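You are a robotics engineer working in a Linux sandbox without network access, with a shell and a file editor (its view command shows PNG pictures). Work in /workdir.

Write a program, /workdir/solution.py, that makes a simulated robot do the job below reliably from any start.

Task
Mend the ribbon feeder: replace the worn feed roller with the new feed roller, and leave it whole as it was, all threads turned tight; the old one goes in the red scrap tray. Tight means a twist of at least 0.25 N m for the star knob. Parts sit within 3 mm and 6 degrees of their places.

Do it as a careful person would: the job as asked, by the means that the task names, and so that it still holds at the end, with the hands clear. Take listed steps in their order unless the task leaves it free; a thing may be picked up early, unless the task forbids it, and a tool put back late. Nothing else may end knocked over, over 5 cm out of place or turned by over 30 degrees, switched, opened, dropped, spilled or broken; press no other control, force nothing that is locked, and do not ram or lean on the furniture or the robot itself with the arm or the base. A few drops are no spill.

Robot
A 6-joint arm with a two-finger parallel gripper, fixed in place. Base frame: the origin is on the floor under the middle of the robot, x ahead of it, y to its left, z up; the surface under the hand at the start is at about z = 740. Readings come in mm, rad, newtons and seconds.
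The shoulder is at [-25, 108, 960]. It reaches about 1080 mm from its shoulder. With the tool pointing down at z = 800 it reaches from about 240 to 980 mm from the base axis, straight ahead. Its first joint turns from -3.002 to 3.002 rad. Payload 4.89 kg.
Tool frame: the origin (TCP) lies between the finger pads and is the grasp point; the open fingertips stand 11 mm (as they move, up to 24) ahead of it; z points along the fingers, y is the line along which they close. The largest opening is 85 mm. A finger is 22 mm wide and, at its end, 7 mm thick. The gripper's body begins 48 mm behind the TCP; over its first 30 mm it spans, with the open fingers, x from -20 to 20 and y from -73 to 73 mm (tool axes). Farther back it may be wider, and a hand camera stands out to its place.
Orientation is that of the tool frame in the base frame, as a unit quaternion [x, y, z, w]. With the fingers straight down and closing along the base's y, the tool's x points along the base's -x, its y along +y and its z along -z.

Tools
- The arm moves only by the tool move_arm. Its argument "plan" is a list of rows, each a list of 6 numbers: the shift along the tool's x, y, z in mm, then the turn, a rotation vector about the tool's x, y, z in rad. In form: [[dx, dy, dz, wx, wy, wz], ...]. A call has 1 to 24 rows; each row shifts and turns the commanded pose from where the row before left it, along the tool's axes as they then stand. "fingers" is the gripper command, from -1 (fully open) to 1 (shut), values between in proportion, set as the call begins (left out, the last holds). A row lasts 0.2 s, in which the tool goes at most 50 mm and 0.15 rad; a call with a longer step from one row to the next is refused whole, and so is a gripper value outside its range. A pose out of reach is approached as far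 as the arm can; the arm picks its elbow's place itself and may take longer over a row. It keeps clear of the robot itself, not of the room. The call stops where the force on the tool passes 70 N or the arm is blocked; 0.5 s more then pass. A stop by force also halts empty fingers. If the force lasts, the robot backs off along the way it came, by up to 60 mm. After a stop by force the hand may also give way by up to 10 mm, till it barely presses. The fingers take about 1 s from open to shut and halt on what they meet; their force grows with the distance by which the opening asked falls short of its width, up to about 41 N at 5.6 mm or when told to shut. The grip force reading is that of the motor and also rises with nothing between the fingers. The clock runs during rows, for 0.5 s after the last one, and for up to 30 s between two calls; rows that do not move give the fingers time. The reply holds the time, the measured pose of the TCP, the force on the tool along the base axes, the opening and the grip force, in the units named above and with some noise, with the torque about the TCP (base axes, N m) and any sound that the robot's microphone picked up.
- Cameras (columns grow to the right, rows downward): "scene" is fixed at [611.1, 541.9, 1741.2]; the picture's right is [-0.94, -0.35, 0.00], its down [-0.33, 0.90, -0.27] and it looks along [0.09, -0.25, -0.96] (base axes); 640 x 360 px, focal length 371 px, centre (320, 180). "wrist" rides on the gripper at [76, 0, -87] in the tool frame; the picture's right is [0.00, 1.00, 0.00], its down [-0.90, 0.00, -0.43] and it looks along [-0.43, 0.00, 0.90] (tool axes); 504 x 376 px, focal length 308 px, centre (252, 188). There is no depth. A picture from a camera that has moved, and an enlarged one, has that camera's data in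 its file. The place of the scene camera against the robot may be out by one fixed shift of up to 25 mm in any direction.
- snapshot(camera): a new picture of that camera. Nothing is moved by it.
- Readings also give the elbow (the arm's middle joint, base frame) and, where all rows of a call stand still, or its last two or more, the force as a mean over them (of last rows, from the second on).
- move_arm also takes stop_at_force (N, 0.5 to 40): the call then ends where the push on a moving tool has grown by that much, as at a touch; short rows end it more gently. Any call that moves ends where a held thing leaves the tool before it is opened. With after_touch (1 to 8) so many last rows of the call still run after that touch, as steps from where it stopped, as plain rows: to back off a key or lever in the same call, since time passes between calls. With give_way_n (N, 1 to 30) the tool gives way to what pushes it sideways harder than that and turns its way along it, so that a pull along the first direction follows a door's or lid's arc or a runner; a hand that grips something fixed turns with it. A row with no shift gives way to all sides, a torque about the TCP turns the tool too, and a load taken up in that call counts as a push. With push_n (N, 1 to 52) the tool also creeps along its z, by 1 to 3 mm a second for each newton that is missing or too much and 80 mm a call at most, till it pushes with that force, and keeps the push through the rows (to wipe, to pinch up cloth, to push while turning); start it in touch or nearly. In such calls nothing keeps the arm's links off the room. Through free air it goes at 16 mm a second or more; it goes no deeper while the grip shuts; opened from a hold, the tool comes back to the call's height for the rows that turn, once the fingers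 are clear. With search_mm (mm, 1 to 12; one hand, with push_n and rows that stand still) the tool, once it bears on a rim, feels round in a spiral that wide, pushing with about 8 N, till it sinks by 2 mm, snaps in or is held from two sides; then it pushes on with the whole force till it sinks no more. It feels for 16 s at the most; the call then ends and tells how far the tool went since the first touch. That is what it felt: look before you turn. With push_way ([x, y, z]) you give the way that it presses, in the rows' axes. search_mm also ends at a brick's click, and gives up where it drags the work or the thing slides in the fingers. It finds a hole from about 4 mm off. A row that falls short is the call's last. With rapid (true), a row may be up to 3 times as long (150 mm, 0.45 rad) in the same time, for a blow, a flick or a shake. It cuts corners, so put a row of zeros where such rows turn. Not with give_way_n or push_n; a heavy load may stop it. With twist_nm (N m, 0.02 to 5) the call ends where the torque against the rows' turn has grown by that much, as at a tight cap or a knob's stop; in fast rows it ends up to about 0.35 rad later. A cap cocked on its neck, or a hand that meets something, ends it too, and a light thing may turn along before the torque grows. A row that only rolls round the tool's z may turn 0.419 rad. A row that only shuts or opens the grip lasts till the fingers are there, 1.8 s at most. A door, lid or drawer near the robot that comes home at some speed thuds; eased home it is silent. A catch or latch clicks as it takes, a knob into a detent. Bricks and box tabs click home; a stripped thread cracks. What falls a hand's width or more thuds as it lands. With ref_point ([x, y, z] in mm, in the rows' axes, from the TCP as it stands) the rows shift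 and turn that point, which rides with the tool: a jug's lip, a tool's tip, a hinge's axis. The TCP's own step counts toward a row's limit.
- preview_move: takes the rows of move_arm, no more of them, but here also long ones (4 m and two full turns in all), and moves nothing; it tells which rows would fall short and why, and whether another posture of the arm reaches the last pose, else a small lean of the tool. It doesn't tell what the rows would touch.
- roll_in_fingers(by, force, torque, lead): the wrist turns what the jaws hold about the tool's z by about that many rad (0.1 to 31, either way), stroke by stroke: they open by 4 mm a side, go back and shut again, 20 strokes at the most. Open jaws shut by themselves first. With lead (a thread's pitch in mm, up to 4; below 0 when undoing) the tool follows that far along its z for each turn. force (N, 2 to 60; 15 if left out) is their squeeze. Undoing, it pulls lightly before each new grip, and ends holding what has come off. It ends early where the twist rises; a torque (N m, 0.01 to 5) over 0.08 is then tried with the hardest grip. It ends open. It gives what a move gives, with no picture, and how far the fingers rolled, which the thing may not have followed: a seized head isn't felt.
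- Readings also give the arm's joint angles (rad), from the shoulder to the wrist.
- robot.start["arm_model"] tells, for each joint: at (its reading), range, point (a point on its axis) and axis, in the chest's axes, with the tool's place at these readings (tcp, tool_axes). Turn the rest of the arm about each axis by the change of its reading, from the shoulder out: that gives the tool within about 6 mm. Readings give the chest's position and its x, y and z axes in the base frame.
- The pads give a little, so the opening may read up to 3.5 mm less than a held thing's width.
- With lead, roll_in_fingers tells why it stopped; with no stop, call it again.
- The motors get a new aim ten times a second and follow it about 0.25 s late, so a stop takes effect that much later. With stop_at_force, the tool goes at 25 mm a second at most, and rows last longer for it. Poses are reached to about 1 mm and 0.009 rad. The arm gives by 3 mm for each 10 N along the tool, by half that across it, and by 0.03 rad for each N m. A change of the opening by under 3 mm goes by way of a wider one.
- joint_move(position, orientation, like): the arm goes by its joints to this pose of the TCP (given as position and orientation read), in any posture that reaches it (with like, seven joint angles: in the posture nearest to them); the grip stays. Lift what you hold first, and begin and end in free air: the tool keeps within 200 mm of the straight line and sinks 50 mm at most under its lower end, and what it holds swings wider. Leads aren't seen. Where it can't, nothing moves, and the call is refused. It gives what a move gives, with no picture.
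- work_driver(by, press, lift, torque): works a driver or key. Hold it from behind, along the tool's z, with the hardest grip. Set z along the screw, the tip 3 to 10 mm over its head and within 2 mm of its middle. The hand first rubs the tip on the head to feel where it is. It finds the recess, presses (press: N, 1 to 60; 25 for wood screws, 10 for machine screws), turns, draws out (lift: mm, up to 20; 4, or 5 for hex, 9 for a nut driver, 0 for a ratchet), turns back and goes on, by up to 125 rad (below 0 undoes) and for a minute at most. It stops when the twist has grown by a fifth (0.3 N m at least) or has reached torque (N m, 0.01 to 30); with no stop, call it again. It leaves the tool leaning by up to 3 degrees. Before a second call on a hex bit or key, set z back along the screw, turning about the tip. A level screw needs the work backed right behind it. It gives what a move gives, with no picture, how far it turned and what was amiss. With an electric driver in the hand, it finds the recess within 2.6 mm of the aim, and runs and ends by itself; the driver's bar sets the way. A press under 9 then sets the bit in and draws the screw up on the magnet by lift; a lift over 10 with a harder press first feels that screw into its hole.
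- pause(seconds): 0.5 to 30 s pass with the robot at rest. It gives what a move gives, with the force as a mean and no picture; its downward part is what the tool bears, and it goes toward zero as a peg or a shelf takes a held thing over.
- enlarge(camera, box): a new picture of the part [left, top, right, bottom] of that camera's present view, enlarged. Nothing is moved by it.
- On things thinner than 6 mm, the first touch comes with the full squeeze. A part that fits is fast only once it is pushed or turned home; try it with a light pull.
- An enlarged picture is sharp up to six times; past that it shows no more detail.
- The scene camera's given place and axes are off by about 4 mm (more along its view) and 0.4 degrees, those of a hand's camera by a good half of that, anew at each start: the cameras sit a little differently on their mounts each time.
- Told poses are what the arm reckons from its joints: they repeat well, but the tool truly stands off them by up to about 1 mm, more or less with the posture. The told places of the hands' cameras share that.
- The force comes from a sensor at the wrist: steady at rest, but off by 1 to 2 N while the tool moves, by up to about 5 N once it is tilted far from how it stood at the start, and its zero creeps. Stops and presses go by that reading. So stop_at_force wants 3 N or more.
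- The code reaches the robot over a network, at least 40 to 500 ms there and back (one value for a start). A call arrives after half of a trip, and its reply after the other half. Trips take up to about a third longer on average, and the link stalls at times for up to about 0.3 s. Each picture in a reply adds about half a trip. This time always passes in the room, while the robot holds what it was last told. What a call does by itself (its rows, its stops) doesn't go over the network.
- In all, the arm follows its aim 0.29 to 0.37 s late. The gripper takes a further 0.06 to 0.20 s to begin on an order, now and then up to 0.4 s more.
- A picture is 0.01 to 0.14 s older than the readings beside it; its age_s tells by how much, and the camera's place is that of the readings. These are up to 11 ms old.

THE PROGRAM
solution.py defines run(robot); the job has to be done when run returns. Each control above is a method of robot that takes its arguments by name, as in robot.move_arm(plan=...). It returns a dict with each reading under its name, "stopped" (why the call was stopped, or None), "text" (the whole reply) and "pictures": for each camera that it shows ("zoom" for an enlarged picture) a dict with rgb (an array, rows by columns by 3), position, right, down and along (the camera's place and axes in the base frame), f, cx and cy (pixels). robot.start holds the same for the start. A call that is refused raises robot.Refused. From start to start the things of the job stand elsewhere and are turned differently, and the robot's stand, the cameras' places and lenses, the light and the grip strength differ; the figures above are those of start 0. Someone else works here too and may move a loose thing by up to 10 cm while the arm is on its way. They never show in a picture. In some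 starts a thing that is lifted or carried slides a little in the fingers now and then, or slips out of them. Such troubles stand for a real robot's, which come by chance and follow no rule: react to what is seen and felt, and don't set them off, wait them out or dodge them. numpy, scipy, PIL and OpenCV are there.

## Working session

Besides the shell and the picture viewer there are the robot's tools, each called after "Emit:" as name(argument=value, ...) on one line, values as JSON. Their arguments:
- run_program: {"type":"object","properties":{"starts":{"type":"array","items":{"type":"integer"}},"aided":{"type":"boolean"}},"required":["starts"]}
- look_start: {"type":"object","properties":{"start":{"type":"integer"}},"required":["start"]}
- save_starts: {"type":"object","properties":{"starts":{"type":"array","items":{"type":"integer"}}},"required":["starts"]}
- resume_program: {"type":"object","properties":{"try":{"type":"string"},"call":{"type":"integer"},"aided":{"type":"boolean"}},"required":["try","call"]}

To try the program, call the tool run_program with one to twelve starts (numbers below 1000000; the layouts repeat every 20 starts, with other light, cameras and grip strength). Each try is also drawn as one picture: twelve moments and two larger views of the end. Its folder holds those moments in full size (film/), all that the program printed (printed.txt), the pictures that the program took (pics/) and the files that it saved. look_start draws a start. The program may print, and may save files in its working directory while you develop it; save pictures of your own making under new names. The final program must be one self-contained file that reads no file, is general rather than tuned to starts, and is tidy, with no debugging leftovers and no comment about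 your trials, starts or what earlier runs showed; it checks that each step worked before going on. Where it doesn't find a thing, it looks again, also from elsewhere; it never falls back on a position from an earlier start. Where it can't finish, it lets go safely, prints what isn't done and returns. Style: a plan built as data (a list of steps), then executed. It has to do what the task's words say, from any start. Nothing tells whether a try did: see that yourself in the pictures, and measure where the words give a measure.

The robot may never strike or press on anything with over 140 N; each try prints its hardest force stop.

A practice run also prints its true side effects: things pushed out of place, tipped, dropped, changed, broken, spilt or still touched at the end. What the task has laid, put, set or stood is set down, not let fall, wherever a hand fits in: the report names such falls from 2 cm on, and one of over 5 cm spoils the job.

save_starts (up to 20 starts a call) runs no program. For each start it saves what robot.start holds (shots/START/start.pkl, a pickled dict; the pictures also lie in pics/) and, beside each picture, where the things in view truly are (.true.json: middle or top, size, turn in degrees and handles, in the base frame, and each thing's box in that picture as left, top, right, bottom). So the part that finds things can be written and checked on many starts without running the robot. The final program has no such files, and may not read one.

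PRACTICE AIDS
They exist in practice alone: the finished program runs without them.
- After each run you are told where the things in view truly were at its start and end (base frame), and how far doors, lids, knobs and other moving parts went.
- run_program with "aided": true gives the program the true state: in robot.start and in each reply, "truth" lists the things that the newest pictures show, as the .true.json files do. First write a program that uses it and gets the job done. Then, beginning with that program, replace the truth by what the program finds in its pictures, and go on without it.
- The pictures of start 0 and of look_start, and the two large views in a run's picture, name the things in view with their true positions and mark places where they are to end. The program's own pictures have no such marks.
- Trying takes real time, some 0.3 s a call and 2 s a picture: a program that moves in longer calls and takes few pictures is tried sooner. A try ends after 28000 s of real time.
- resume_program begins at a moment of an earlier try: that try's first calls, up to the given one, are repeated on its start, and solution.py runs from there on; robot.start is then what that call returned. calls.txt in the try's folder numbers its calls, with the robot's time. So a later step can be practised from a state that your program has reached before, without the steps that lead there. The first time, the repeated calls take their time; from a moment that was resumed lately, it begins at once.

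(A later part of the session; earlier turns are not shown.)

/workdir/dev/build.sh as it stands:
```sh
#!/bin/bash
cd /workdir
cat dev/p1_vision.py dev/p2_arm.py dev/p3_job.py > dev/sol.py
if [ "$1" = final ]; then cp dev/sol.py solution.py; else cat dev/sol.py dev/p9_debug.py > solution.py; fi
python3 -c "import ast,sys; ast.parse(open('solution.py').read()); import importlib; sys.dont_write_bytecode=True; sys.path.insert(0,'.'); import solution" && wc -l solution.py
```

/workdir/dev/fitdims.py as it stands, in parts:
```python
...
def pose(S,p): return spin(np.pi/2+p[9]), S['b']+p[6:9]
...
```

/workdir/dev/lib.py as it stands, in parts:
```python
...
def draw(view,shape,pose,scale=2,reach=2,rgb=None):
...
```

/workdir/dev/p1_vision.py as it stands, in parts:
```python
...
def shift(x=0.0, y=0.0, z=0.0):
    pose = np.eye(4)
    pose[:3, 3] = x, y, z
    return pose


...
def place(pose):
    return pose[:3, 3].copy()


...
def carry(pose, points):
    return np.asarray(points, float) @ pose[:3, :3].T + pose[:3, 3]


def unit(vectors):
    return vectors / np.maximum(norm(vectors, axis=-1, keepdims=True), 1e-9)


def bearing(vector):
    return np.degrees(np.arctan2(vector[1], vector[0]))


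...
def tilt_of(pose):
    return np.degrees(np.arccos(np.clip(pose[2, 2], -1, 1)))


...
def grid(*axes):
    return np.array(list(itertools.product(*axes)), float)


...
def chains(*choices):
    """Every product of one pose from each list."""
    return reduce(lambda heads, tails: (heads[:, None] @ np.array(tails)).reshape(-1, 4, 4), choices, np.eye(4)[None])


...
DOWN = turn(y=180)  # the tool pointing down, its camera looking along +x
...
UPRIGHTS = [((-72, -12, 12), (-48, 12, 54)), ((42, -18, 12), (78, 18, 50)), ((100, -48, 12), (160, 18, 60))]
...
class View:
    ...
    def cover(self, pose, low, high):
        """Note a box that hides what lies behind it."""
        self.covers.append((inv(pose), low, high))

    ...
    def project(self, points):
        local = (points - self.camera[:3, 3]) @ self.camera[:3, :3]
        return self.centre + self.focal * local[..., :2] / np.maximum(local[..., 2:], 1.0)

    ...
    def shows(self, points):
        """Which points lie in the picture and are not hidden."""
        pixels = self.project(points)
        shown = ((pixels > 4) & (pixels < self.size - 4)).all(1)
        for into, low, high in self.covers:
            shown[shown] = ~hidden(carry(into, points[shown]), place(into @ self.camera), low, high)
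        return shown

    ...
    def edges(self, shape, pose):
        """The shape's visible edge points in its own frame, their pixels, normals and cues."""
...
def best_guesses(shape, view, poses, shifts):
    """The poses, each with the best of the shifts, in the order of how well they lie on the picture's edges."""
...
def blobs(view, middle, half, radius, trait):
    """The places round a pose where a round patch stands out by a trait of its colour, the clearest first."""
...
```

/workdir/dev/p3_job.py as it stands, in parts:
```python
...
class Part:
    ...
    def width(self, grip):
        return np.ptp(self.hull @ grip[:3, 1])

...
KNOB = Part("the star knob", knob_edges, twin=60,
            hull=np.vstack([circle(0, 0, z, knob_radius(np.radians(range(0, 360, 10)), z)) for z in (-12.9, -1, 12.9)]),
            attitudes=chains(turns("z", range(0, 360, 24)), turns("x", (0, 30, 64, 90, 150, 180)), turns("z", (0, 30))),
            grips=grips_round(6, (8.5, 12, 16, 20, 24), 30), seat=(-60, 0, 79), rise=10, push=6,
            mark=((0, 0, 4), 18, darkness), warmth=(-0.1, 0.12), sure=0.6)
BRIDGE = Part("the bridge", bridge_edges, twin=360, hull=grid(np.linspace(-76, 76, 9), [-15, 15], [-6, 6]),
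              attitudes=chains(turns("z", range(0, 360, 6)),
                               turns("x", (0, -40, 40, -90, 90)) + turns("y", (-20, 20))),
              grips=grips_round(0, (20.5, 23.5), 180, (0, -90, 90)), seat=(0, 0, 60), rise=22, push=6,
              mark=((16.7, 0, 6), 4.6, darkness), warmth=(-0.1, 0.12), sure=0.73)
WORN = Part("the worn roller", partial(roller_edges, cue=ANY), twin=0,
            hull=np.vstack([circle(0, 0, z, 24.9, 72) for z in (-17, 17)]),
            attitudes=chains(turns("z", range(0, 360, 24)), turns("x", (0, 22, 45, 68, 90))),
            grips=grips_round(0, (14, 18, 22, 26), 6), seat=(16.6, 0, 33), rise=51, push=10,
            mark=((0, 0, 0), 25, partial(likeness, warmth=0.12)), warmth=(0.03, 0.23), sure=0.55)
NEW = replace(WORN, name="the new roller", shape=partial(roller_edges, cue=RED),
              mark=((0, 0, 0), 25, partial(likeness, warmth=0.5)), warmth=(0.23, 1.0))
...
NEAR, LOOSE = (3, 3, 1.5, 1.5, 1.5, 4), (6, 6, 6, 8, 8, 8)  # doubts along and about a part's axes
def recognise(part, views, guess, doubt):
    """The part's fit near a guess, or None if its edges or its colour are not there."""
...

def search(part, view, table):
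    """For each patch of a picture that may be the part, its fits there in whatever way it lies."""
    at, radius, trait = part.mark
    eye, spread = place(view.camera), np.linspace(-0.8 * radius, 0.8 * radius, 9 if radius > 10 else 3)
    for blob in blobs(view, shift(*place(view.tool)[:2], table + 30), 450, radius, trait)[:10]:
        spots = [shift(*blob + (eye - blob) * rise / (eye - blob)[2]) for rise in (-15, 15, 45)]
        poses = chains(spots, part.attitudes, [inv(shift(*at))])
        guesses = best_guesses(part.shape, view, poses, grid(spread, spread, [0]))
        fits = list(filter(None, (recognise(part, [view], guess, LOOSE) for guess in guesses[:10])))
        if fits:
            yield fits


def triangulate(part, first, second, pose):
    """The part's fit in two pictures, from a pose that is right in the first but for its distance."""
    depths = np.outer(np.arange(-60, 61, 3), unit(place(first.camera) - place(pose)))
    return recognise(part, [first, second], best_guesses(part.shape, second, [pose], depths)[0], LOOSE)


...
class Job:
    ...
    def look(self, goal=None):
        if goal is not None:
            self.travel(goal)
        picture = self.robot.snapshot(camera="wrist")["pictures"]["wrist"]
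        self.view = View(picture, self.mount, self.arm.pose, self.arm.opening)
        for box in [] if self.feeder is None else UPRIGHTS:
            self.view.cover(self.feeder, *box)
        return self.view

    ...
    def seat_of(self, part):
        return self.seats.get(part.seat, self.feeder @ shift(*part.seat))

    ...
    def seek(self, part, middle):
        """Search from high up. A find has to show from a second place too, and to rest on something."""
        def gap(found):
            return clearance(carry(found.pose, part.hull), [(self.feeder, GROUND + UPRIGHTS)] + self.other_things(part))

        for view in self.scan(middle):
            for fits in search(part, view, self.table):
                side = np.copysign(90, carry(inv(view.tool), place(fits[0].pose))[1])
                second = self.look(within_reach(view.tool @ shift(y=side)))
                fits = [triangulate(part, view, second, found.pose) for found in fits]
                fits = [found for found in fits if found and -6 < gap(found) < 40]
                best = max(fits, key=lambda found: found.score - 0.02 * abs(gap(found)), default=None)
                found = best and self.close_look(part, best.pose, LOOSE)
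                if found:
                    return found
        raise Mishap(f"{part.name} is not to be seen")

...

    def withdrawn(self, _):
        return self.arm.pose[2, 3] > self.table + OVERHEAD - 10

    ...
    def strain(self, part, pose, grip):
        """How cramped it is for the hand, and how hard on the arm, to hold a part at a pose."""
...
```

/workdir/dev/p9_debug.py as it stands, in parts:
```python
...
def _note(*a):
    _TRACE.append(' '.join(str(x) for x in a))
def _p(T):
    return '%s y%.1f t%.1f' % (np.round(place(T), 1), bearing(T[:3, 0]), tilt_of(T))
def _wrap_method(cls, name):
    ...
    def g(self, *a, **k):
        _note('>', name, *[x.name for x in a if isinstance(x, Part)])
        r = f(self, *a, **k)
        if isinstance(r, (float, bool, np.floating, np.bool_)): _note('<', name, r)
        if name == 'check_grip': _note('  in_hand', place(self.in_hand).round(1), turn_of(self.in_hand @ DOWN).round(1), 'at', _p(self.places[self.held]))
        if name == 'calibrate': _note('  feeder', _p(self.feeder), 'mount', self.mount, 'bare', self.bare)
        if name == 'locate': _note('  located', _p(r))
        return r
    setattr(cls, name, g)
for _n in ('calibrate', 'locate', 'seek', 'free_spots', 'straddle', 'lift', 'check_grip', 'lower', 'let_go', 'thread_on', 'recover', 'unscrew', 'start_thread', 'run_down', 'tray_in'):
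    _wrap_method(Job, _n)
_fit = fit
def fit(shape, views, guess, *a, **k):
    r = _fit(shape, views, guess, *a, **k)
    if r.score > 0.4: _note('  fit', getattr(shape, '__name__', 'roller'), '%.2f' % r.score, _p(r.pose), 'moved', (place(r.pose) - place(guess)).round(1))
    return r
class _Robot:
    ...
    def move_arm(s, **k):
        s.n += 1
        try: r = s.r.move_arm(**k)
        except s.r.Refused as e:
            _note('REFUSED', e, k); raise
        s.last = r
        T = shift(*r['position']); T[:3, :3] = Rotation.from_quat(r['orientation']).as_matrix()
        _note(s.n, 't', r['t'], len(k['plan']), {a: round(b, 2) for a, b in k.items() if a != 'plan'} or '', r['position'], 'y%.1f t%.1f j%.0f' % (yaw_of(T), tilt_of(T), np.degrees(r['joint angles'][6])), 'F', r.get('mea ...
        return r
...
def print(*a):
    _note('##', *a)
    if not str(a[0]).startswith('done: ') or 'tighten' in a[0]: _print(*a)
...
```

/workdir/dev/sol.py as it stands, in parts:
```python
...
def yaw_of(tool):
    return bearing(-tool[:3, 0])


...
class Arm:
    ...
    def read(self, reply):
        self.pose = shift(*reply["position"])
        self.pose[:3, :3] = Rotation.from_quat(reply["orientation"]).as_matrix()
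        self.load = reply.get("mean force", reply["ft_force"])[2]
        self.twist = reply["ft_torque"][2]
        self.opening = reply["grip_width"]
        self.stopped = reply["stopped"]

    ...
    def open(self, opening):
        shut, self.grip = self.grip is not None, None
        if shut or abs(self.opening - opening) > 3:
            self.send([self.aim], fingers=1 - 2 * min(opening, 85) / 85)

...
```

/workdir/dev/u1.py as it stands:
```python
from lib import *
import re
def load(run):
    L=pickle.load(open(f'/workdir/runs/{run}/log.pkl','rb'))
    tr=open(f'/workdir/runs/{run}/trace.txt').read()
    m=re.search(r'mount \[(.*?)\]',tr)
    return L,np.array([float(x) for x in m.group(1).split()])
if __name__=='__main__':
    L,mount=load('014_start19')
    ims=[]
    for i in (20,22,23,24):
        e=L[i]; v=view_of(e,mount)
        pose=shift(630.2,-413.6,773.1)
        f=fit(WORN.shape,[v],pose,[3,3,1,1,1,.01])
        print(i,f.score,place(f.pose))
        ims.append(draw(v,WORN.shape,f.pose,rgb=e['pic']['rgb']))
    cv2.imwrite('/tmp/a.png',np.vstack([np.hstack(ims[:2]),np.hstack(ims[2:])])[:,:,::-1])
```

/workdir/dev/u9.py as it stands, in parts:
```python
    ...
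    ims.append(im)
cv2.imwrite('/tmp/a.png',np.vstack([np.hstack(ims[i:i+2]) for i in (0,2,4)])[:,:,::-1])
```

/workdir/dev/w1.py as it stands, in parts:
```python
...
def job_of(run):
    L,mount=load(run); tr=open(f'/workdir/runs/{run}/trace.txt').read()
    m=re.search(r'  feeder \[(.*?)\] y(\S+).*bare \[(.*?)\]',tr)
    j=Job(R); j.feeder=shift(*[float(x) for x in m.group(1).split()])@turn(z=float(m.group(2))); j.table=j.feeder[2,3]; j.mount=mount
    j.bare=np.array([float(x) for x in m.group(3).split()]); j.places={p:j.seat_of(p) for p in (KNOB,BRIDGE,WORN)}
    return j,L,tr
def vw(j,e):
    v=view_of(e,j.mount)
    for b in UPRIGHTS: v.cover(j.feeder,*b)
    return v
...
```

```bash
cd /workdir && python3 - <<'EOF'
p='/workdir/dev/p3_job.py'; s=open(p).read()
a=s.index("def search(part, view, table):"); b=s.index("def triangulate(")
s=s[:a]+'''def search(part, view, table, seat):
    """The part's fits, in whatever way it lies, at each patch of a picture that may be it, the best patch first."""
    def in_sight(pose):
        return view.shows(carry(pose, part.hull)).mean() > 0.75

    at, radius, trait = part.mark
    eye, spread = place(view.camera), np.linspace(-0.8 * radius, 0.8 * radius, 9 if radius > 10 else 3)
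    finds = []
    for blob in [carry(seat, at), *blobs(view, shift(*place(view.tool)[:2], table + 30), 450, radius, trait)[:12]]:
        spots = [shift(*eye + (blob - eye) * (table + height - eye[2]) / (blob - eye)[2]) for height in (15, 45, 75)]
        poses = filter(in_sight, chains(spots, part.attitudes, [inv(shift(*at))]))
        guesses = best_guesses(part.shape, view, poses, grid(spread, spread, [0]))
        fits = [recognise(part, [view], guess, LOOSE) for guess in guesses[:10]]
        finds.append(sorted((found for found in fits if found and in_sight(found.pose)), key=lambda f: -f.score))
    return sorted(filter(None, finds), key=lambda fits: -fits[0].score)


'''+s[b:]
s=s.replace("for fits in search(part, view, self.table):","for fits in search(part, view, self.table, self.seat_of(part))[:3]:")
open(p,'w').write(s)
EOF
dev/build.sh
cat > dev/w2.py <<'EOF'
from w1 import *
import glob
N={'star knob':KNOB,'roller bridge':BRIDGE,'worn feed roller':WORN,'new feed roller':NEW}
def test(run,name,idx=None,most=2,cond=lambda t:True):
    j,L,tr=job_of(run); part=N[name]; n=0
    for i,e in enumerate(L):
        if idx is not None and i not in idx: continue
        if i==0 or e['state']['position'][2]<1000: continue
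        t=[t for t in e['truth'] if t['name']==name]
        if not t or not cond(t[0]): continue
        t=t[0]; v=vw(j,e)
        if not v.shows(np.array(t['centre'])+part.hull).mean()>.7: continue
        t0=time.time(); out=[]
        for k,fits in enumerate(search(part,v,j.table,j.seat_of(part))):
            b=fits[0]; d=place(b.pose)-t['centre']
            out.append('%s%.2f %s t%.0f/%s'%('*' if norm(d[:2])<20 else '',b.score,d.round(0),tilt_of(b.pose),t.get('tilt')))
        print(run,name,i,'%.1fs'%(time.time()-t0),*out[:4],sep=' | ',flush=True); n+=1
        if n>=most: break
if __name__=='__main__':
    if sys.argv[1]=='a':
        test('015_start21','new feed roller',[141,143])
        test('015_start16','star knob',range(13,22),4)
    for d in sorted(glob.glob('runs/014_start*'))[sys.argv[1]=='b'::2]:
        r=d.split('/')[-1]
        test(r,'star knob',range(8,60),1)
        test(r,'roller bridge',range(8,60),1)
        test(r,'roller bridge',range(8,60),1,lambda t:t['centre'][2]<760)
        test(r,'worn feed roller',range(15,60),1,lambda t:t['centre'][2]>770)
        test(r,'new feed roller',range(15,60),1)
EOF
export OMP_NUM_THREADS=1; (python3 dev/w2.py a > /tmp/wa.txt 2>&1 & python3 dev/w2.py b > /tmp/wb.txt 2>&1; wait); cat /tmp/wa.txt /tmp/wb.txt | sort -t'|' -k2,2 -s | sed 's/  */ /g' | cut -c1-200
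```

```text
1284 solution.py
014_start1 | new feed roller | 27 | 4.2s | *0.99 [ 2. -2. -1.] t1/0 | 0.63 [-112. 376. 57.] t94/0 | 0.56 [-26. 407. 31.] t71/0
014_start11 | new feed roller | 28 | 3.7s | *0.95 [ 2. -3. -4.] t0/0
014_start19 | new feed roller | 21 | 3.6s | *1.00 [ 1. -4. -4.] t1/0
014_start3 | new feed roller | 27 | 5.4s | *0.97 [ 0. -2. -2.] t0/0 | 0.64 [-93. 412. 58.] t87/0 | 0.63 [ -5. 430. 30.] t74/0
014_start8 | new feed roller | 28 | 2.9s | *1.00 [-1. -1. 2.] t2/0
014_start10 | new feed roller | 27 | 4.1s | *0.94 [1. 0. 1.] t2/0 | 0.58 [ 40. 359. 59.] t88/0 | 0.58 [-29. 370. 26.] t60/0
014_start4 | new feed roller | 27 | 4.5s | *0.94 [ 0. -1. -1.] t1/0 | 0.61 [-101. 423. 27.] t61/0 | 0.56 [-36. 406. 57.] t61/0
014_start9 | new feed roller | 21 | 3.8s | *0.97 [ 2. -1. -2.] t0/0 | 0.58 [-213. 252. 32.] t64/0
014_start1 | roller bridge | 14 | 16.8s | 0.96 [ 31. 1. -47.] t33/0 | 0.96 [ 58. 28. -48.] t56/0 | 0.95 [ 32. 2. -47.] t33/0 | *0.82 [ -9. -1. -17.] t62/0
014_start11 | roller bridge | 14 | 14.7s | *0.98 [ 1. 0. -3.] t4/0 | *0.97 [ 1. 0. -2.] t4/0 | 0.87 [ 55. 25. -46.] t58/0 | 0.76 [-27. 9. 13.] t62/0
014_start11 | roller bridge | 28 | 15.7s | *0.93 [-3. -1. 7.] t7/0 | 0.86 [186. 4. 2.] t50/0 | 0.80 [53. 56. 3.] t64/0 | 0.80 [37. 32. 35.] t64/0
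014_start19 | roller bridge | 14 | 20.8s | 0.98 [ 26. -10. -46.] t31/0 | *0.85 [-11. 2. -18.] t66/0 | *0.75 [-13. -6. 16.] t114/0
014_start3 | roller bridge | 14 | 18.7s | *0.98 [-1. -1. 0.] t2/0 | *0.98 [-1. -1. 1.] t2/0 | 0.81 [-26. 15. 12.] t62/0 | *0.79 [ 0. -1. -12.] t117/0
014_start6 | roller bridge | 14 | 18.8s | 0.92 [ 31. 1. -47.] t34/0 | 0.75 [-26. 7. 13.] t62/0
014_start8 | roller bridge | 14 | 15.6s | *0.97 [-2. -1. 3.] t3/0 | *0.97 [-2. -1. 3.] t3/0 | 0.95 [ 56. 15. -48.] t56/0 | 0.77 [-27. 6. 14.] t62/0
014_start8 | roller bridge | 28 | 16.8s | *0.98 [-1. -2. 4.] t2/0 | 0.81 [138. -75. 64.] t51/0 | 0.81 [ 50. -16. 41.] t115/0 | 0.80 [ 35. -41. 72.] t115/0
014_start10 | roller bridge | 14 | 14.8s | *0.97 [-1. -0. 4.] t5/0 | 0.77 [-25. 7. 14.] t62/0 | 0.73 [-25. 15. 13.] t62/0
014_start13 | roller bridge | 14 | 17.1s | 0.97 [ 31. 3. -49.] t33/0 | 0.84 [-72. -28. -16.] t107/0 | 0.82 [-62. 23. -46.] t107/0 | 0.82 [-62. 6. -46.] t107/0
014_start2 | roller bridge | 14 | 15.6s | 0.97 [ 29. 1. -47.] t33/0 | 0.80 [-26. 3. 12.] t62/0 | 0.75 [-26. 19. 11.] t62/0 | 0.75 [292. 2. -21.] t38/0
014_start4 | roller bridge | 14 | 14.7s | *0.95 [-2. -0. 3.] t6/0 | 0.80 [279. -19. 18.] t87/0 | *0.78 [ 0. 2. -12.] t118/0 | 0.75 [-26. 62. 13.] t61/0
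014_start7 | roller bridge | 14 | 17.7s | *0.98 [-0. -2. 3.] t3/0 | *0.98 [-0. -2. 3.] t3/0 | *0.82 [ -9. -2. -17.] t62/0
014_start9 | roller bridge | 14 | 21.0s | 0.97 [ 31. 3. -49.] t32/0 | 0.97 [ 30. 3. -49.] t32/0 | 0.97 [ 57. 37. -50.] t56/0 | 0.87 [177. 56. -18.] t45/0
015_start16 | star knob | 13 | 14.6s | *0.97 [ 2. -0. -6.] t65/64 | 0.76 [417. 104. -3.] t39/64 | 0.74 [ 80. 120. 26.] t62/64 | 0.66 [96. 42. 60.] t65/64
015_start16 | star knob | 14 | 8.4s | 0.67 [-17. -12. 28.] t62/64 | 0.62 [78. 39. 26.] t29/64
015_start16 | star knob | 15 | 10.2s | *0.86 [ 3. -0. -3.] t67/64 | 0.70 [-38. 33. 56.] t51/64 | 0.64 [53. 43. 59.] t42/64 | 0.61 [10. 94. -5.] t51/64
015_start16 | star knob | 20 | 16.3s | *0.71 [-3. 4. 3.] t83/64 | 0.66 [223. 60. 57.] t40/64
014_start1 | star knob | 14 | 15.9s | *0.97 [ 2. -1. -2.] t1/0 | 0.70 [ 92. 136. 61.] t62/0 | 0.66 [152. 106. 60.] t57/0 | 0.64 [171. 144. 30.] t57/0
014_start11 | star knob | 14 | 15.4s | *0.93 [ 1. 0. -3.] t2/0 | 0.78 [426. 112. 31.] t68/0 | 0.69 [471. 24. -1.] t35/0 | 0.60 [188. 106. 2.] t57/0
014_start19 | star knob | 14 | 16.5s | *0.98 [ 0. -2. -3.] t1/0 | 0.83 [108. 140. 30.] t66/0 | 0.78 [139. 59. 63.] t60/0 | 0.77 [ 358. -160. 30.] t105/0
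014_start3 | star knob | 14 | 17.9s | *0.94 [ 0. -2. -3.] t1/0 | 0.81 [377. 153. 62.] t86/0 | 0.78 [465. 217. -2.] t36/0 | 0.67 [ 89. 119. 61.] t63/0
014_start6 | star knob | 14 | 19.1s | *0.93 [ 1. -2. -4.] t1/0 | 0.77 [374. 77. 60.] t35/0 | 0.74 [458. 225. 0.] t40/0 | 0.69 [ 89. 115. 62.] t62/0
014_start8 | star knob | 14 | 18.3s | *0.92 [-4. 2. 22.] t8/0 | 0.82 [380. 101. 60.] t63/0 | 0.65 [89. 93. 62.] t62/0 | 0.62 [150. 51. 59.] t56/0
014_start10 | star knob | 14 | 15.1s | *0.92 [ 1. 0. -3.] t2/0 | 0.81 [392. 181. 29.] t36/0 | 0.75 [394. 134. 31.] t91/0 | 0.68 [119. 119. 3.] t66/0
014_start13 | star knob | 14 | 15.1s | *0.95 [-2. 3. 20.] t11/0 | 0.83 [120. 121. 1.] t62/0 | 0.82 [406. 302. 3.] t142/0 | 0.81 [378. 209. -3.] t40/0
014_start2 | star knob | 14 | 16.3s | *0.94 [ 1. -2. -4.] t1/0 | 0.80 [419. 64. -3.] t37/0 | 0.71 [ 90. 142. 61.] t63/0 | 0.70 [173. 123. -2.] t58/0
014_start4 | star knob | 14 | 14.8s | *0.93 [-0. -1. -4.] t1/0 | 0.66 [ 88. 142. 62.] t62/0 | 0.65 [122. 29. 61.] t76/0
014_start7 | star knob | 14 | 20.3s | *0.94 [ 1. -2. -2.] t1/0 | 0.81 [365. 134. 61.] t60/0 | 0.76 [ 91. 138. 62.] t62/0 | 0.71 [350. 65. 60.] t38/0
014_start9 | star knob | 14 | 18.3s | *0.97 [ 1. -1. -1.] t0/0 | 0.81 [397. 126. 31.] t63/0 | 0.78 [ 91. 108. 59.] t63/0 | 0.73 [171. 123. 1.] t59/0
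014_start11 | worn feed roller | 21 | 1.8s | *0.90 [-3. 3. 5.] t2/0 | *0.89 [-3. 3. 5.] t2/0
014_start3 | worn feed roller | 21 | 2.0s | *0.93 [-2. -0. 2.] t1/0 | *0.91 [-2. 0. 3.] t2/0
014_start13 | worn feed roller | 21 | 3.3s | *0.92 [ 4. -5. -8.] t2/0 | *0.92 [1. 0. 1.] t1/0 | 0.69 [-16. 219. 41.] t95/0 | 0.65 [-75. 219. 40.] t85/0
```

```bash
cd /workdir && cat > dev/w3.py <<'EOF'
from w2 import *
ims=[]
for run,i in (('014_start1',14),('014_start11',28)):
    j,L,tr=job_of(run); e=L[i]; v=vw(j,e)
    for fits in search(BRIDGE,v,j.table,j.seat_of(BRIDGE))[:3]:
        f=fits[0]; im=draw(v,BRIDGE.shape,f.pose,scale=3,rgb=e['pic']['rgb']); c=(v.project(place(f.pose))*3).astype(int); im=np.pad(im,((300,300),(300,300),(0,0)))
        ims.append(im[c[1]+40:c[1]+560,c[0]+40:c[0]+560]); print(f.score,len(v.edges(BRIDGE.shape,f.pose)[0]))
cv2.imwrite('/tmp/a.png',np.vstack([np.hstack(ims[i:i+3]) for i in (0,3)])[:,:,::-1])
EOF
python3 dev/w3.py
```

```text
0.9622641509433962 106
0.9595959595959596 99
0.9523809523809523 105
0.9322916666666666 192
0.8571428571428571 86
0.7980769230769231 104
```

View /tmp/a.png

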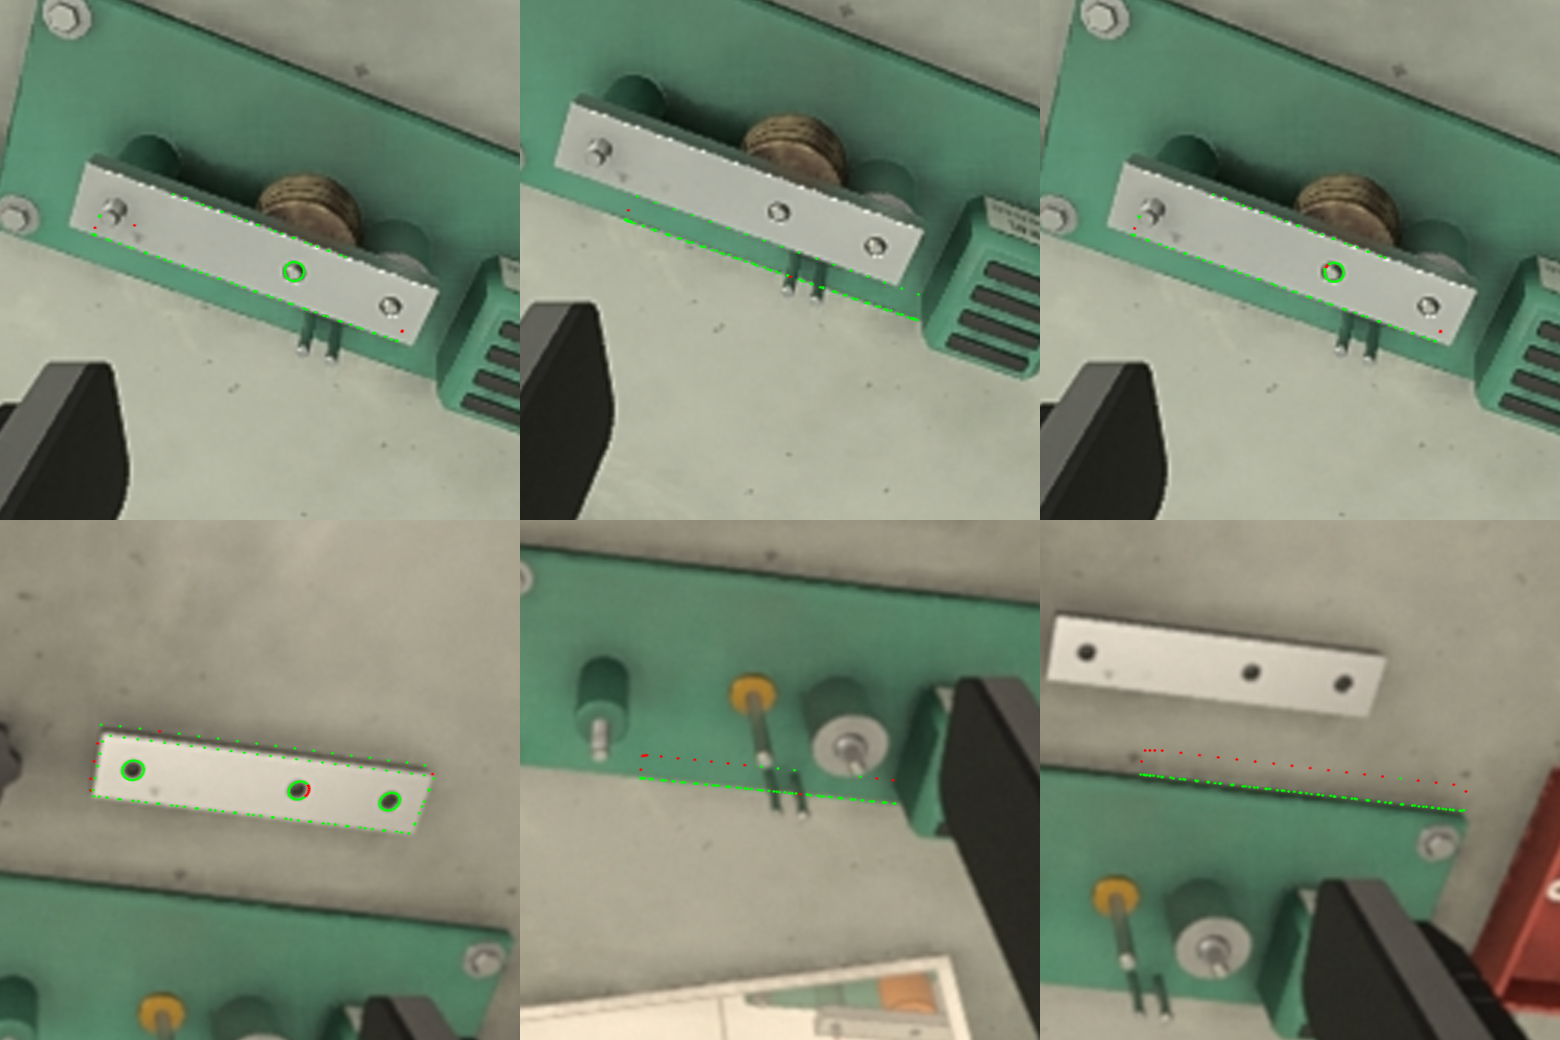

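```bash
cd /workdir && python3 - <<'EOF'
p='/workdir/dev/p3_job.py'; s=open(p).read()
s=s.replace('''    def in_sight(pose):
        return view.shows(carry(pose, part.hull)).mean() > 0.75
''','''    def in_sight(pose):
        edge_on = part is BRIDGE and abs(pose[:3, 2] @ unit(eye - place(pose))) < 0.35
        return not edge_on and view.shows(carry(pose, part.hull)).mean() > 0.9
''')
s=s.replace('''        for box in [] if self.feeder is None else UPRIGHTS:
            self.view.cover(self.feeder, *box)
''','''        if self.feeder is not None and not self.withdrawn():
            for box in UPRIGHTS:
                self.view.cover(self.feeder, *box)
''')
s=s.replace("def withdrawn(self, _):","def withdrawn(self, _=None):")
open(p,'w').write(s)
p='/workdir/dev/w1.py'; s=open(p).read()
s=s.replace("for b in UPRIGHTS: v.cover(j.feeder,*b)","for b in UPRIGHTS if v.tool[2,3]<1040 else []: v.cover(j.feeder,*b)")
open(p,'w').write(s)
EOF
dev/build.sh; sed -i 's/mean()>.7/mean()>.9/' dev/w2.py
export OMP_NUM_THREADS=1; (python3 dev/w2.py a > /tmp/wa.txt 2>&1 & python3 dev/w2.py b > /tmp/wb.txt 2>&1; wait); cat /tmp/wa.txt /tmp/wb.txt | sort -t'|' -k2,2 -s | sed 's/  */ /g' | cut -c1-150
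```

```text
1286 solution.py
014_start1 | new feed roller | 27 | 5.8s | *0.99 [ 2. -2. -1.] t1/0 | 0.63 [-112. 376. 57.] t94/0 | 0.56 [-26. 407. 31.] t71/0
014_start11 | new feed roller | 28 | 2.9s | *0.95 [ 2. -3. -4.] t0/0
014_start19 | new feed roller | 21 | 3.0s | *1.00 [ 1. -4. -4.] t1/0
014_start3 | new feed roller | 27 | 5.3s | *0.97 [ 0. -2. -2.] t0/0 | 0.64 [-93. 412. 58.] t87/0 | 0.63 [ -5. 430. 30.] t74/0
014_start8 | new feed roller | 28 | 2.5s | *1.00 [-1. -1. 2.] t2/0
014_start10 | new feed roller | 27 | 4.1s | *0.94 [1. 0. 1.] t2/0 | 0.58 [ 40. 359. 59.] t88/0 | 0.58 [-29. 370. 26.] t60/0
014_start4 | new feed roller | 27 | 4.6s | *0.94 [ 0. -1. -1.] t1/0 | 0.61 [-101. 423. 27.] t61/0 | 0.56 [-36. 406. 57.] t61/0
014_start9 | new feed roller | 21 | 2.6s | *0.97 [ 2. -1. -2.] t0/0 | 0.58 [-213. 252. 32.] t64/0
014_start1 | roller bridge | 14 | 13.4s | *0.95 [-0. -2. 3.] t5/0 | *0.94 [ 0. -1. 2.] t2/0
014_start11 | roller bridge | 14 | 13.3s | *0.97 [ 2. 0. -3.] t4/0
014_start11 | roller bridge | 28 | 11.8s | *0.93 [-3. -1. 7.] t7/0
014_start19 | roller bridge | 14 | 13.6s | *0.97 [-2. 1. 4.] t2/0
014_start3 | roller bridge | 14 | 13.3s | *0.98 [-1. -1. 0.] t2/0 | *0.98 [-1. -1. 1.] t2/0 | 0.73 [-6. 75. 9.] t5/0
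014_start6 | roller bridge | 14 | 12.9s | *0.92 [-1. -0. 3.] t4/0
014_start8 | roller bridge | 14 | 11.8s | *0.97 [-2. -1. 3.] t3/0
014_start8 | roller bridge | 28 | 12.5s | *0.98 [-1. -2. 4.] t2/0
014_start10 | roller bridge | 14 | 10.4s | *0.96 [-0. 0. 3.] t3/0
014_start13 | roller bridge | 14 | 12.4s | *0.94 [-0. -0. 0.] t2/0 | 0.76 [-5. 76. 8.] t4/0
014_start2 | roller bridge | 14 | 12.2s | *0.96 [-1. -1. 2.] t3/0
014_start4 | roller bridge | 14 | 11.1s | *0.93 [-2. -0. 3.] t3/0
014_start7 | roller bridge | 14 | 12.1s | *0.98 [-0. -2. 3.] t3/0
014_start9 | roller bridge | 14 | 14.9s | *0.96 [-1. -0. 2.] t4/0 | *0.96 [-1. -0. 2.] t4/0
015_start16 | star knob | 13 | 14.2s | *0.97 [ 2. -0. -6.] t65/64 | 0.82 [ 95. 166. -2.] t62/64 | 0.76 [417. 104. -3.] t39/64 | 0.69 [78. 57. 30.] t61
015_start16 | star knob | 14 | 7.6s | 0.67 [-17. -12. 28.] t62/64 | 0.67 [108. 47. 0.] t65/64
015_start16 | star knob | 15 | 9.8s | *0.86 [ 3. -0. -3.] t67/64 | 0.70 [-38. 33. 56.] t51/64 | 0.64 [53. 43. 59.] t42/64 | 0.61 [10. 94. -5.] t51/64
015_start16 | star knob | 20 | 15.3s | *0.71 [-3. 4. 3.] t83/64 | 0.67 [106. 226. 57.] t7/64 | 0.66 [100. 39. -2.] t58/64 | 0.66 [223. 60. 57.] t40/64
014_start1 | star knob | 14 | 16.1s | *0.97 [ 2. -1. -2.] t1/0 | 0.76 [123. 121. 1.] t61/0 | 0.75 [176. 248. -1.] t4/0 | 0.66 [152. 106. 60.] t57/0
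014_start11 | star knob | 14 | 17.3s | *0.93 [ 1. 0. -3.] t2/0 | 0.78 [426. 112. 31.] t68/0 | 0.69 [471. 24. -1.] t35/0 | 0.67 [122. 150. 1.] t62/0
014_start19 | star knob | 14 | 16.1s | *0.98 [ 0. -2. -3.] t1/0 | 0.81 [108. 141. 31.] t66/0 | 0.74 [ 341. -118. 33.] t74/0 | 0.72 [95. 98. 60.] t66/0
014_start3 | star knob | 14 | 16.2s | *0.94 [ 0. -2. -3.] t1/0 | 0.81 [377. 153. 62.] t86/0 | 0.78 [465. 217. -2.] t36/0 | 0.76 [106. 119. 30.] t62/0
014_start6 | star knob | 14 | 18.1s | *0.93 [ 1. -2. -4.] t1/0 | 0.77 [374. 77. 60.] t35/0 | 0.74 [458. 225. 0.] t40/0 | 0.69 [118. 126. 1.] t66/0
014_start8 | star knob | 14 | 16.8s | *0.92 [-4. 2. 22.] t8/0 | 0.82 [380. 101. 60.] t63/0 | 0.77 [175. 201. -1.] t2/0 | 0.74 [122. 98. 1.] t62/0
014_start10 | star knob | 14 | 13.6s | *0.92 [ 1. 0. -3.] t2/0 | 0.81 [392. 181. 29.] t36/0 | 0.75 [394. 134. 31.] t91/0 | 0.67 [106. 147. 32.] t62/0
014_start13 | star knob | 14 | 14.5s | *0.95 [-2. 3. 20.] t11/0 | 0.82 [406. 302. 3.] t142/0 | 0.81 [174. 250. -4.] t2/0 | 0.81 [378. 209. -3.] t40/0
014_start2 | star knob | 14 | 16.9s | *0.94 [ 1. -2. -4.] t1/0 | 0.80 [419. 64. -3.] t37/0 | 0.79 [175. 249. -3.] t3/0 | 0.75 [121. 121. 0.] t61/0
014_start4 | star knob | 14 | 15.7s | *0.93 [-0. -1. -4.] t1/0 | 0.69 [122. 147. 0.] t62/0 | 0.67 [150. 15. 0.] t77/0 | 0.63 [188. 149. -1.] t57/0
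014_start7 | star knob | 14 | 17.8s | *0.94 [ 1. -2. -2.] t1/0 | 0.76 [ 91. 138. 62.] t62/0 | 0.71 [151. 13. 1.] t76/0 | 0.70 [355. 80. 60.] t31/0
014_start9 | star knob | 14 | 17.4s | *0.97 [ 1. -1. -1.] t0/0 | 0.81 [397. 126. 31.] t63/0 | 0.75 [121. 126. 1.] t62/0 | 0.71 [159. 224. 29.] t39/0
014_start11 | worn feed roller | 21 | 1.6s | *0.85 [ 3. -8. -11.] t3/0 | *0.83 [-2. 2. 4.] t2/0
014_start3 | worn feed roller | 21 | 1.8s | *0.86 [-1. -0. 2.] t1/0 | *0.86 [ 1. -4. -6.] t1/0
014_start13 | worn feed roller | 21 | 3.0s | *0.87 [ 1. -0. 1.] t1/0 | *0.86 [ 3. -3. -6.] t1/0 | 0.69 [-16. 219. 41.] t95/0 | 0.65 [-75. 219. 40.] t8
```

```bash
cd /workdir && python3 - <<'EOF'
p='/workdir/dev/p9_debug.py'; s=open(p).read()
s=s.replace("'at', _p(self.places[self.held]))","'skew %.1f' % tilt_of(DOWN @ self.in_hand), 'at', _p(self.arm.pose @ self.in_hand))")
s=s.replace("""        if name == 'locate':""","""        if name == 'best_grip': _note('  grip spin %.0f skew %.0f d %.1f w %.1f strain %.1f tooltilt %.0f' % (bearing(-r[:3, 0]), tilt_of(r @ DOWN), norm(place(r)), a[0].width(r), self.strain(a[0], self.places[a[0]], r), tilt_of(self.places[a[0]] @ r @ DOWN)))
        if name == 'easiest': _note('  easiest', _p(r), 'strain %.1f' % self.strain(self.held, r, inv(self.in_hand)), 'tooltilt %.0f' % tilt_of(r @ inv(self.in_hand) @ DOWN))
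        if name == 'locate':""")
s=s.replace("'thread_on', 'recover', ","'thread_on', 'best_grip', 'easiest', 'set_down', ")
s=s.replace("(yaw_of(T), tilt_of(T), ","(bearing(-T[:3, 0]), tilt_of(T @ DOWN), ")
s=s.replace("    if r.score > 0.4: _note(","    if r.score > 0.4 and not _QUIET: _note(")
s=s.replace("_fit = fit\n","""_QUIET = []
_search = search
def search(*a):
    _QUIET.append(1); t = _time.time()
    r = _search(*a); _QUIET.pop()
    _note('  search %.1fs' % (_time.time() - t), *['| %.2f %s' % (f[0].score, _p(f[0].pose)) for f in r[:4]])
    return r
_fit = fit
""")
open(p,'w').write(s)
EOF
grep -n "yaw_of" dev/p[123]*.py; dev/build.sh
```

```text
dev/p2_arm.py:14:def yaw_of(tool):
1295 solution.py
```

Emit:
run_program(starts=[16,21], aided=true)

```text
start 16: the program ran to its end; ended at 491 s after 262 calls; force stops 0; side effects: none; picture: runs/018_start16/film.png
truly, at the start (base frame, mm): new feed roller middle [612.0, 64.0, 757.0], turned -33.0 degrees; roller bridge middle [730.0, 270.0, 800.0], turned -90.0 degrees; star knob middle [730.0, 210.0, 819.0], turned -90.0 degrees; worn feed roller middle [730.0, 287.0, 773.0], turned -90.0 degrees; red scrap tray top [700.0, 555.0, 744.0], turned -90.0 degrees
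truly, at the end (base frame, mm): new feed roller middle [730.0, 287.0, 773.0], turned 45.0 degrees; roller bridge middle [730.0, 270.0, 800.0], turned -90.0 degrees; star knob middle [730.0, 210.0, 819.0], turned -146.0 degrees; worn feed roller middle [700.0, 555.0, 761.0], turned -87.0 degrees; red scrap tray top [700.0, 555.0, 744.0], turned -90.0 degrees; leaflet middle [1063.0, 292.0, 873.0], turned -100.0 degrees
done: tighten the star knob

start 21: the program ran to its end; ended at 1222 s after 400 calls; force stops 0; side effects: none; picture: runs/018_start21/film.png
truly, at the start (base frame, mm): new feed roller middle [718.0, 149.0, 757.0], turned -37.0 degrees; roller bridge middle [680.0, 320.0, 800.0], turned -90.0 degrees; star knob middle [680.0, 260.0, 819.0], turned -90.0 degrees; worn feed roller middle [680.0, 337.0, 773.0], turned -90.0 degrees; red scrap tray top [650.0, 605.0, 744.0], turned -90.0 degrees
truly, at the end (base frame, mm): new feed roller middle [680.0, 337.0, 773.0], turned -36.0 degrees; roller bridge middle [681.0, 321.0, 800.0], turned -90.0 degrees; star knob middle [680.0, 260.0, 819.0], turned -140.0 degrees; worn feed roller middle [650.0, 606.0, 761.0], turned -90.0 degrees; red scrap tray top [650.0, 605.0, 744.0], turned -90.0 degrees
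lift off the bridge and set it aside: the part slipped out of the fingers
lift off the bridge and set it aside: the bridge is not to be seen
lift off the bridge and set it aside: the bridge is not to be seen
lift off the bridge and set it aside: the bridge is not to be seen
lift off the bridge and set it aside: the bridge is not to be seen
lift off the bridge and set it aside: the bridge is not to be seen
put the bridge back on its pins: the bridge sits askew in the fingers
done: tighten the star knob
```

```bash
cd /workdir && grep -n "slipped" runs/018_start21/trace.txt | head -2; awk '/slipped/{f=1} {if(f)n++; if(!f){b[NR%14]=$0}} f&&n==1{for(i=NR-13;i<NR;i++)print b[i%14]} f&&n<70{print}' runs/018_start21/trace.txt | cut -c1-210
```

```text
134:## lift off the bridge and set it aside: the part slipped out of the fingers
78 t 174.6 2 {'stop_at_force': 6} [681.9, 321.2, 837.6] y90.2 t0.2 j-74 F [0.0, -0.1, 0.1] T 0.03 w 50.4  
79 PIC 14 wrist
  fit bridge_edges 0.96 [680.9 320.8 801.8] y90.1 t0.3 moved [-0.2 -0.4  0.1]
80 t 176.3 1 {'stop_at_force': 6} [680.9, 320.5, 822.0] y90.2 t0.1 j-74 F [0.1, 0.1, -0.1] T 0.02 w 50.4  
81 PIC 15 wrist
  fit bridge_edges 0.96 [681.3 321.1 801.7] y90.1 t0.3 moved [ 0.4  0.3 -0.2]
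82 t 178.3 1 {'fingers': 1.0} [680.8, 320.5, 822.2] y90.2 t0.3 j-74 F [0.03, -0.01, 0.34] T 0.02 w 30.1  
> set_down
> easiest
  easiest [553.2 357.  748. ] y90.1 t0.0 strain 0.8 tooltilt 0
> lift
83 t 180.5 2 {'stop_at_force': 12} [680.9, 320.8, 859.0] y90.2 t0.1 j-74 F [-0.5, -0.4, -0.8] T 0.01 w 24.3  
84 t 181.6 6  [670.3, 324.3, 859.4] y90.2 t0.1 j-73 F [-1.3, 1.4, 1.2] T 0.02 w 0.0 stopped in row 2: the held thing left the tool; the commanded pose is now the measured one 
## lift off the bridge and set it aside: the part slipped out of the fingers
> let_go
85 t 183.0 1 {'fingers': 0.58} [671.7, 322.3, 858.3] y90.2 t0.3 j-73 F [-0.06, -0.11, 0.02] T 0.01 w 17.9  
86 t 184.2 2  [672.4, 323.1, 875.7] y90.2 t0.3 j-73 F [-0.2, 0.1, -0.4] T 0.0 w 17.9  
87 t 185.4 2  [670.0, 323.7, 877.7] y90.2 t0.3 j-73 F [-0.2, -0.3, -0.3] T 0.0 w 17.9  
> locate the bridge
88 t 187.1 4  [671.1, 324.9, 914.2] y90.2 t0.2 j-73 F [-0.5, 0.0, 0.0] T 0.0 w 17.9  
89 PIC 16 wrist
> seek the bridge
90 t 191.8 18  [670.3, 324.7, 1062.1] y16.9 t0.2 j0 F [-0.12, -0.29, -0.24] T 0.02 w 17.9  
91 t 193.8 1 {'fingers': -1.0} [670.3, 324.7, 1062.1] y16.9 t0.2 j0 F [0.12, -0.33, -0.14] T 0.01 w 85.1  
92 PIC 17 wrist
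  search 15.3s
93 t 211.4 7  [493.7, 231.5, 1061.6] y12.1 t0.2 j0 F [-0.78, -0.56, -0.1] T 0.01 w 85.1  
94 PIC 18 wrist
  search 12.8s
95 t 227.3 11  [799.0, 392.6, 1062.3] y19.5 t0.3 j-1 F [-0.03, 0.42, 0.48] T 0.01 w 85.1  
96 PIC 19 wrist
  search 7.5s
97 t 238.1 11  [811.4, 59.5, 1061.9] y-5.8 t0.3 j0 F [-0.28, -0.33, -0.18] T 0.0 w 85.1  
98 PIC 20 wrist
  search 7.9s
99 t 250.2 17  [530.7, 590.3, 1062.5] y41.0 t0.2 j0 F [-0.32, 0.26, 0.18] T 0.01 w 85.1  
100 PIC 21 wrist
  search 13.7s
101 t 268.5 18  [635.0, -34.3, 1061.9] y-17.0 t0.0 j0 F [-0.11, -0.2, -0.08] T 0.02 w 85.1  
102 PIC 22 wrist
  search 11.9s
103 t 284.7 17  [353.2, 496.1, 1062.5] y45.6 t0.1 j0 F [-0.39, 0.38, -0.05] T 0.02 w 85.1  
104 PIC 23 wrist
  search 6.0s
105 t 295.6 19  [884.4, 136.4, 1061.2] y1.3 t0.3 j-1 F [-0.1, 0.07, 0.37] T 0.02 w 85.1  
106 PIC 24 wrist
  search 3.7s
107 t 303.5 16  [635.1, 607.7, 1062.3] y38.2 t0.0 j-1 F [-0.6, -0.21, 0.07] T 0.01 w 85.1  
108 PIC 25 wrist
  search 7.8s
## lift off the bridge and set it aside: the bridge is not to be seen
> let_go
> locate the bridge
109 t 315.6 16  [671.4, 326.1, 913.6] y38.2 t0.1 j-21 F [0.17, -0.16, -0.47] T 0.01 w 85.1  
110 PIC 26 wrist
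> seek the bridge
111 t 318.9 11  [671.2, 325.3, 1062.0] y17.1 t0.2 j-0 F [-0.34, -0.15, -0.19] T 0.01 w 85.1  
112 PIC 27 wrist
  search 12.9s
113 t 334.3 7  [494.6, 230.7, 1061.7] y12.1 t0.1 j0 F [-0.89, -0.42, -0.55] T 0.02 w 85.1  
114 PIC 28 wrist
  search 8.5s
115 t 346.1 11  [799.2, 392.7, 1061.5] y19.2 t0.3 j-0 F [-0.62, 0.01, 0.64] T 0.02 w 85.1  
116 PIC 29 wrist
  search 7.2s
117 t 356.6 11  [812.2, 59.8, 1061.0] y-5.6 t0.3 j-0 F [-0.21, -0.48, 0.02] T 0.01 w 85.1  
118 PIC 30 wrist
  search 6.0s
119 t 367.0 17  [530.2, 590.1, 1062.2] y41.2 t0.2 j0 F [-0.39, 0.52, -0.24] T 0.02 w 85.1  
120 PIC 31 wrist
  search 10.0s
121 t 381.7 18  [635.3, -33.8, 1062.5] y-16.9 t0.2 j0 F [0.12, -0.58, -0.42] T 0.02 w 85.1  
122 PIC 32 wrist
  search 10.2s
123 t 396.4 17  [353.3, 495.9, 1061.8] y46.1 t0.1 j-0 F [-0.46, 0.55, 0.08] T 0.01 w 85.1  
124 PIC 33 wrist
  search 5.7s
125 t 407.0 19  [884.5, 136.1, 1062.6] y1.0 t0.2 j-1 F [-0.58, -0.16, 0.38] T 0.01 w 85.1  
126 PIC 34 wrist
  search 4.4s
127 t 415.7 16  [634.9, 606.8, 1061.7] y38.1 t0.1 j-1 F [-0.48, 0.2, -0.03] T 0.01 w 85.1  
128 PIC 35 wrist
```

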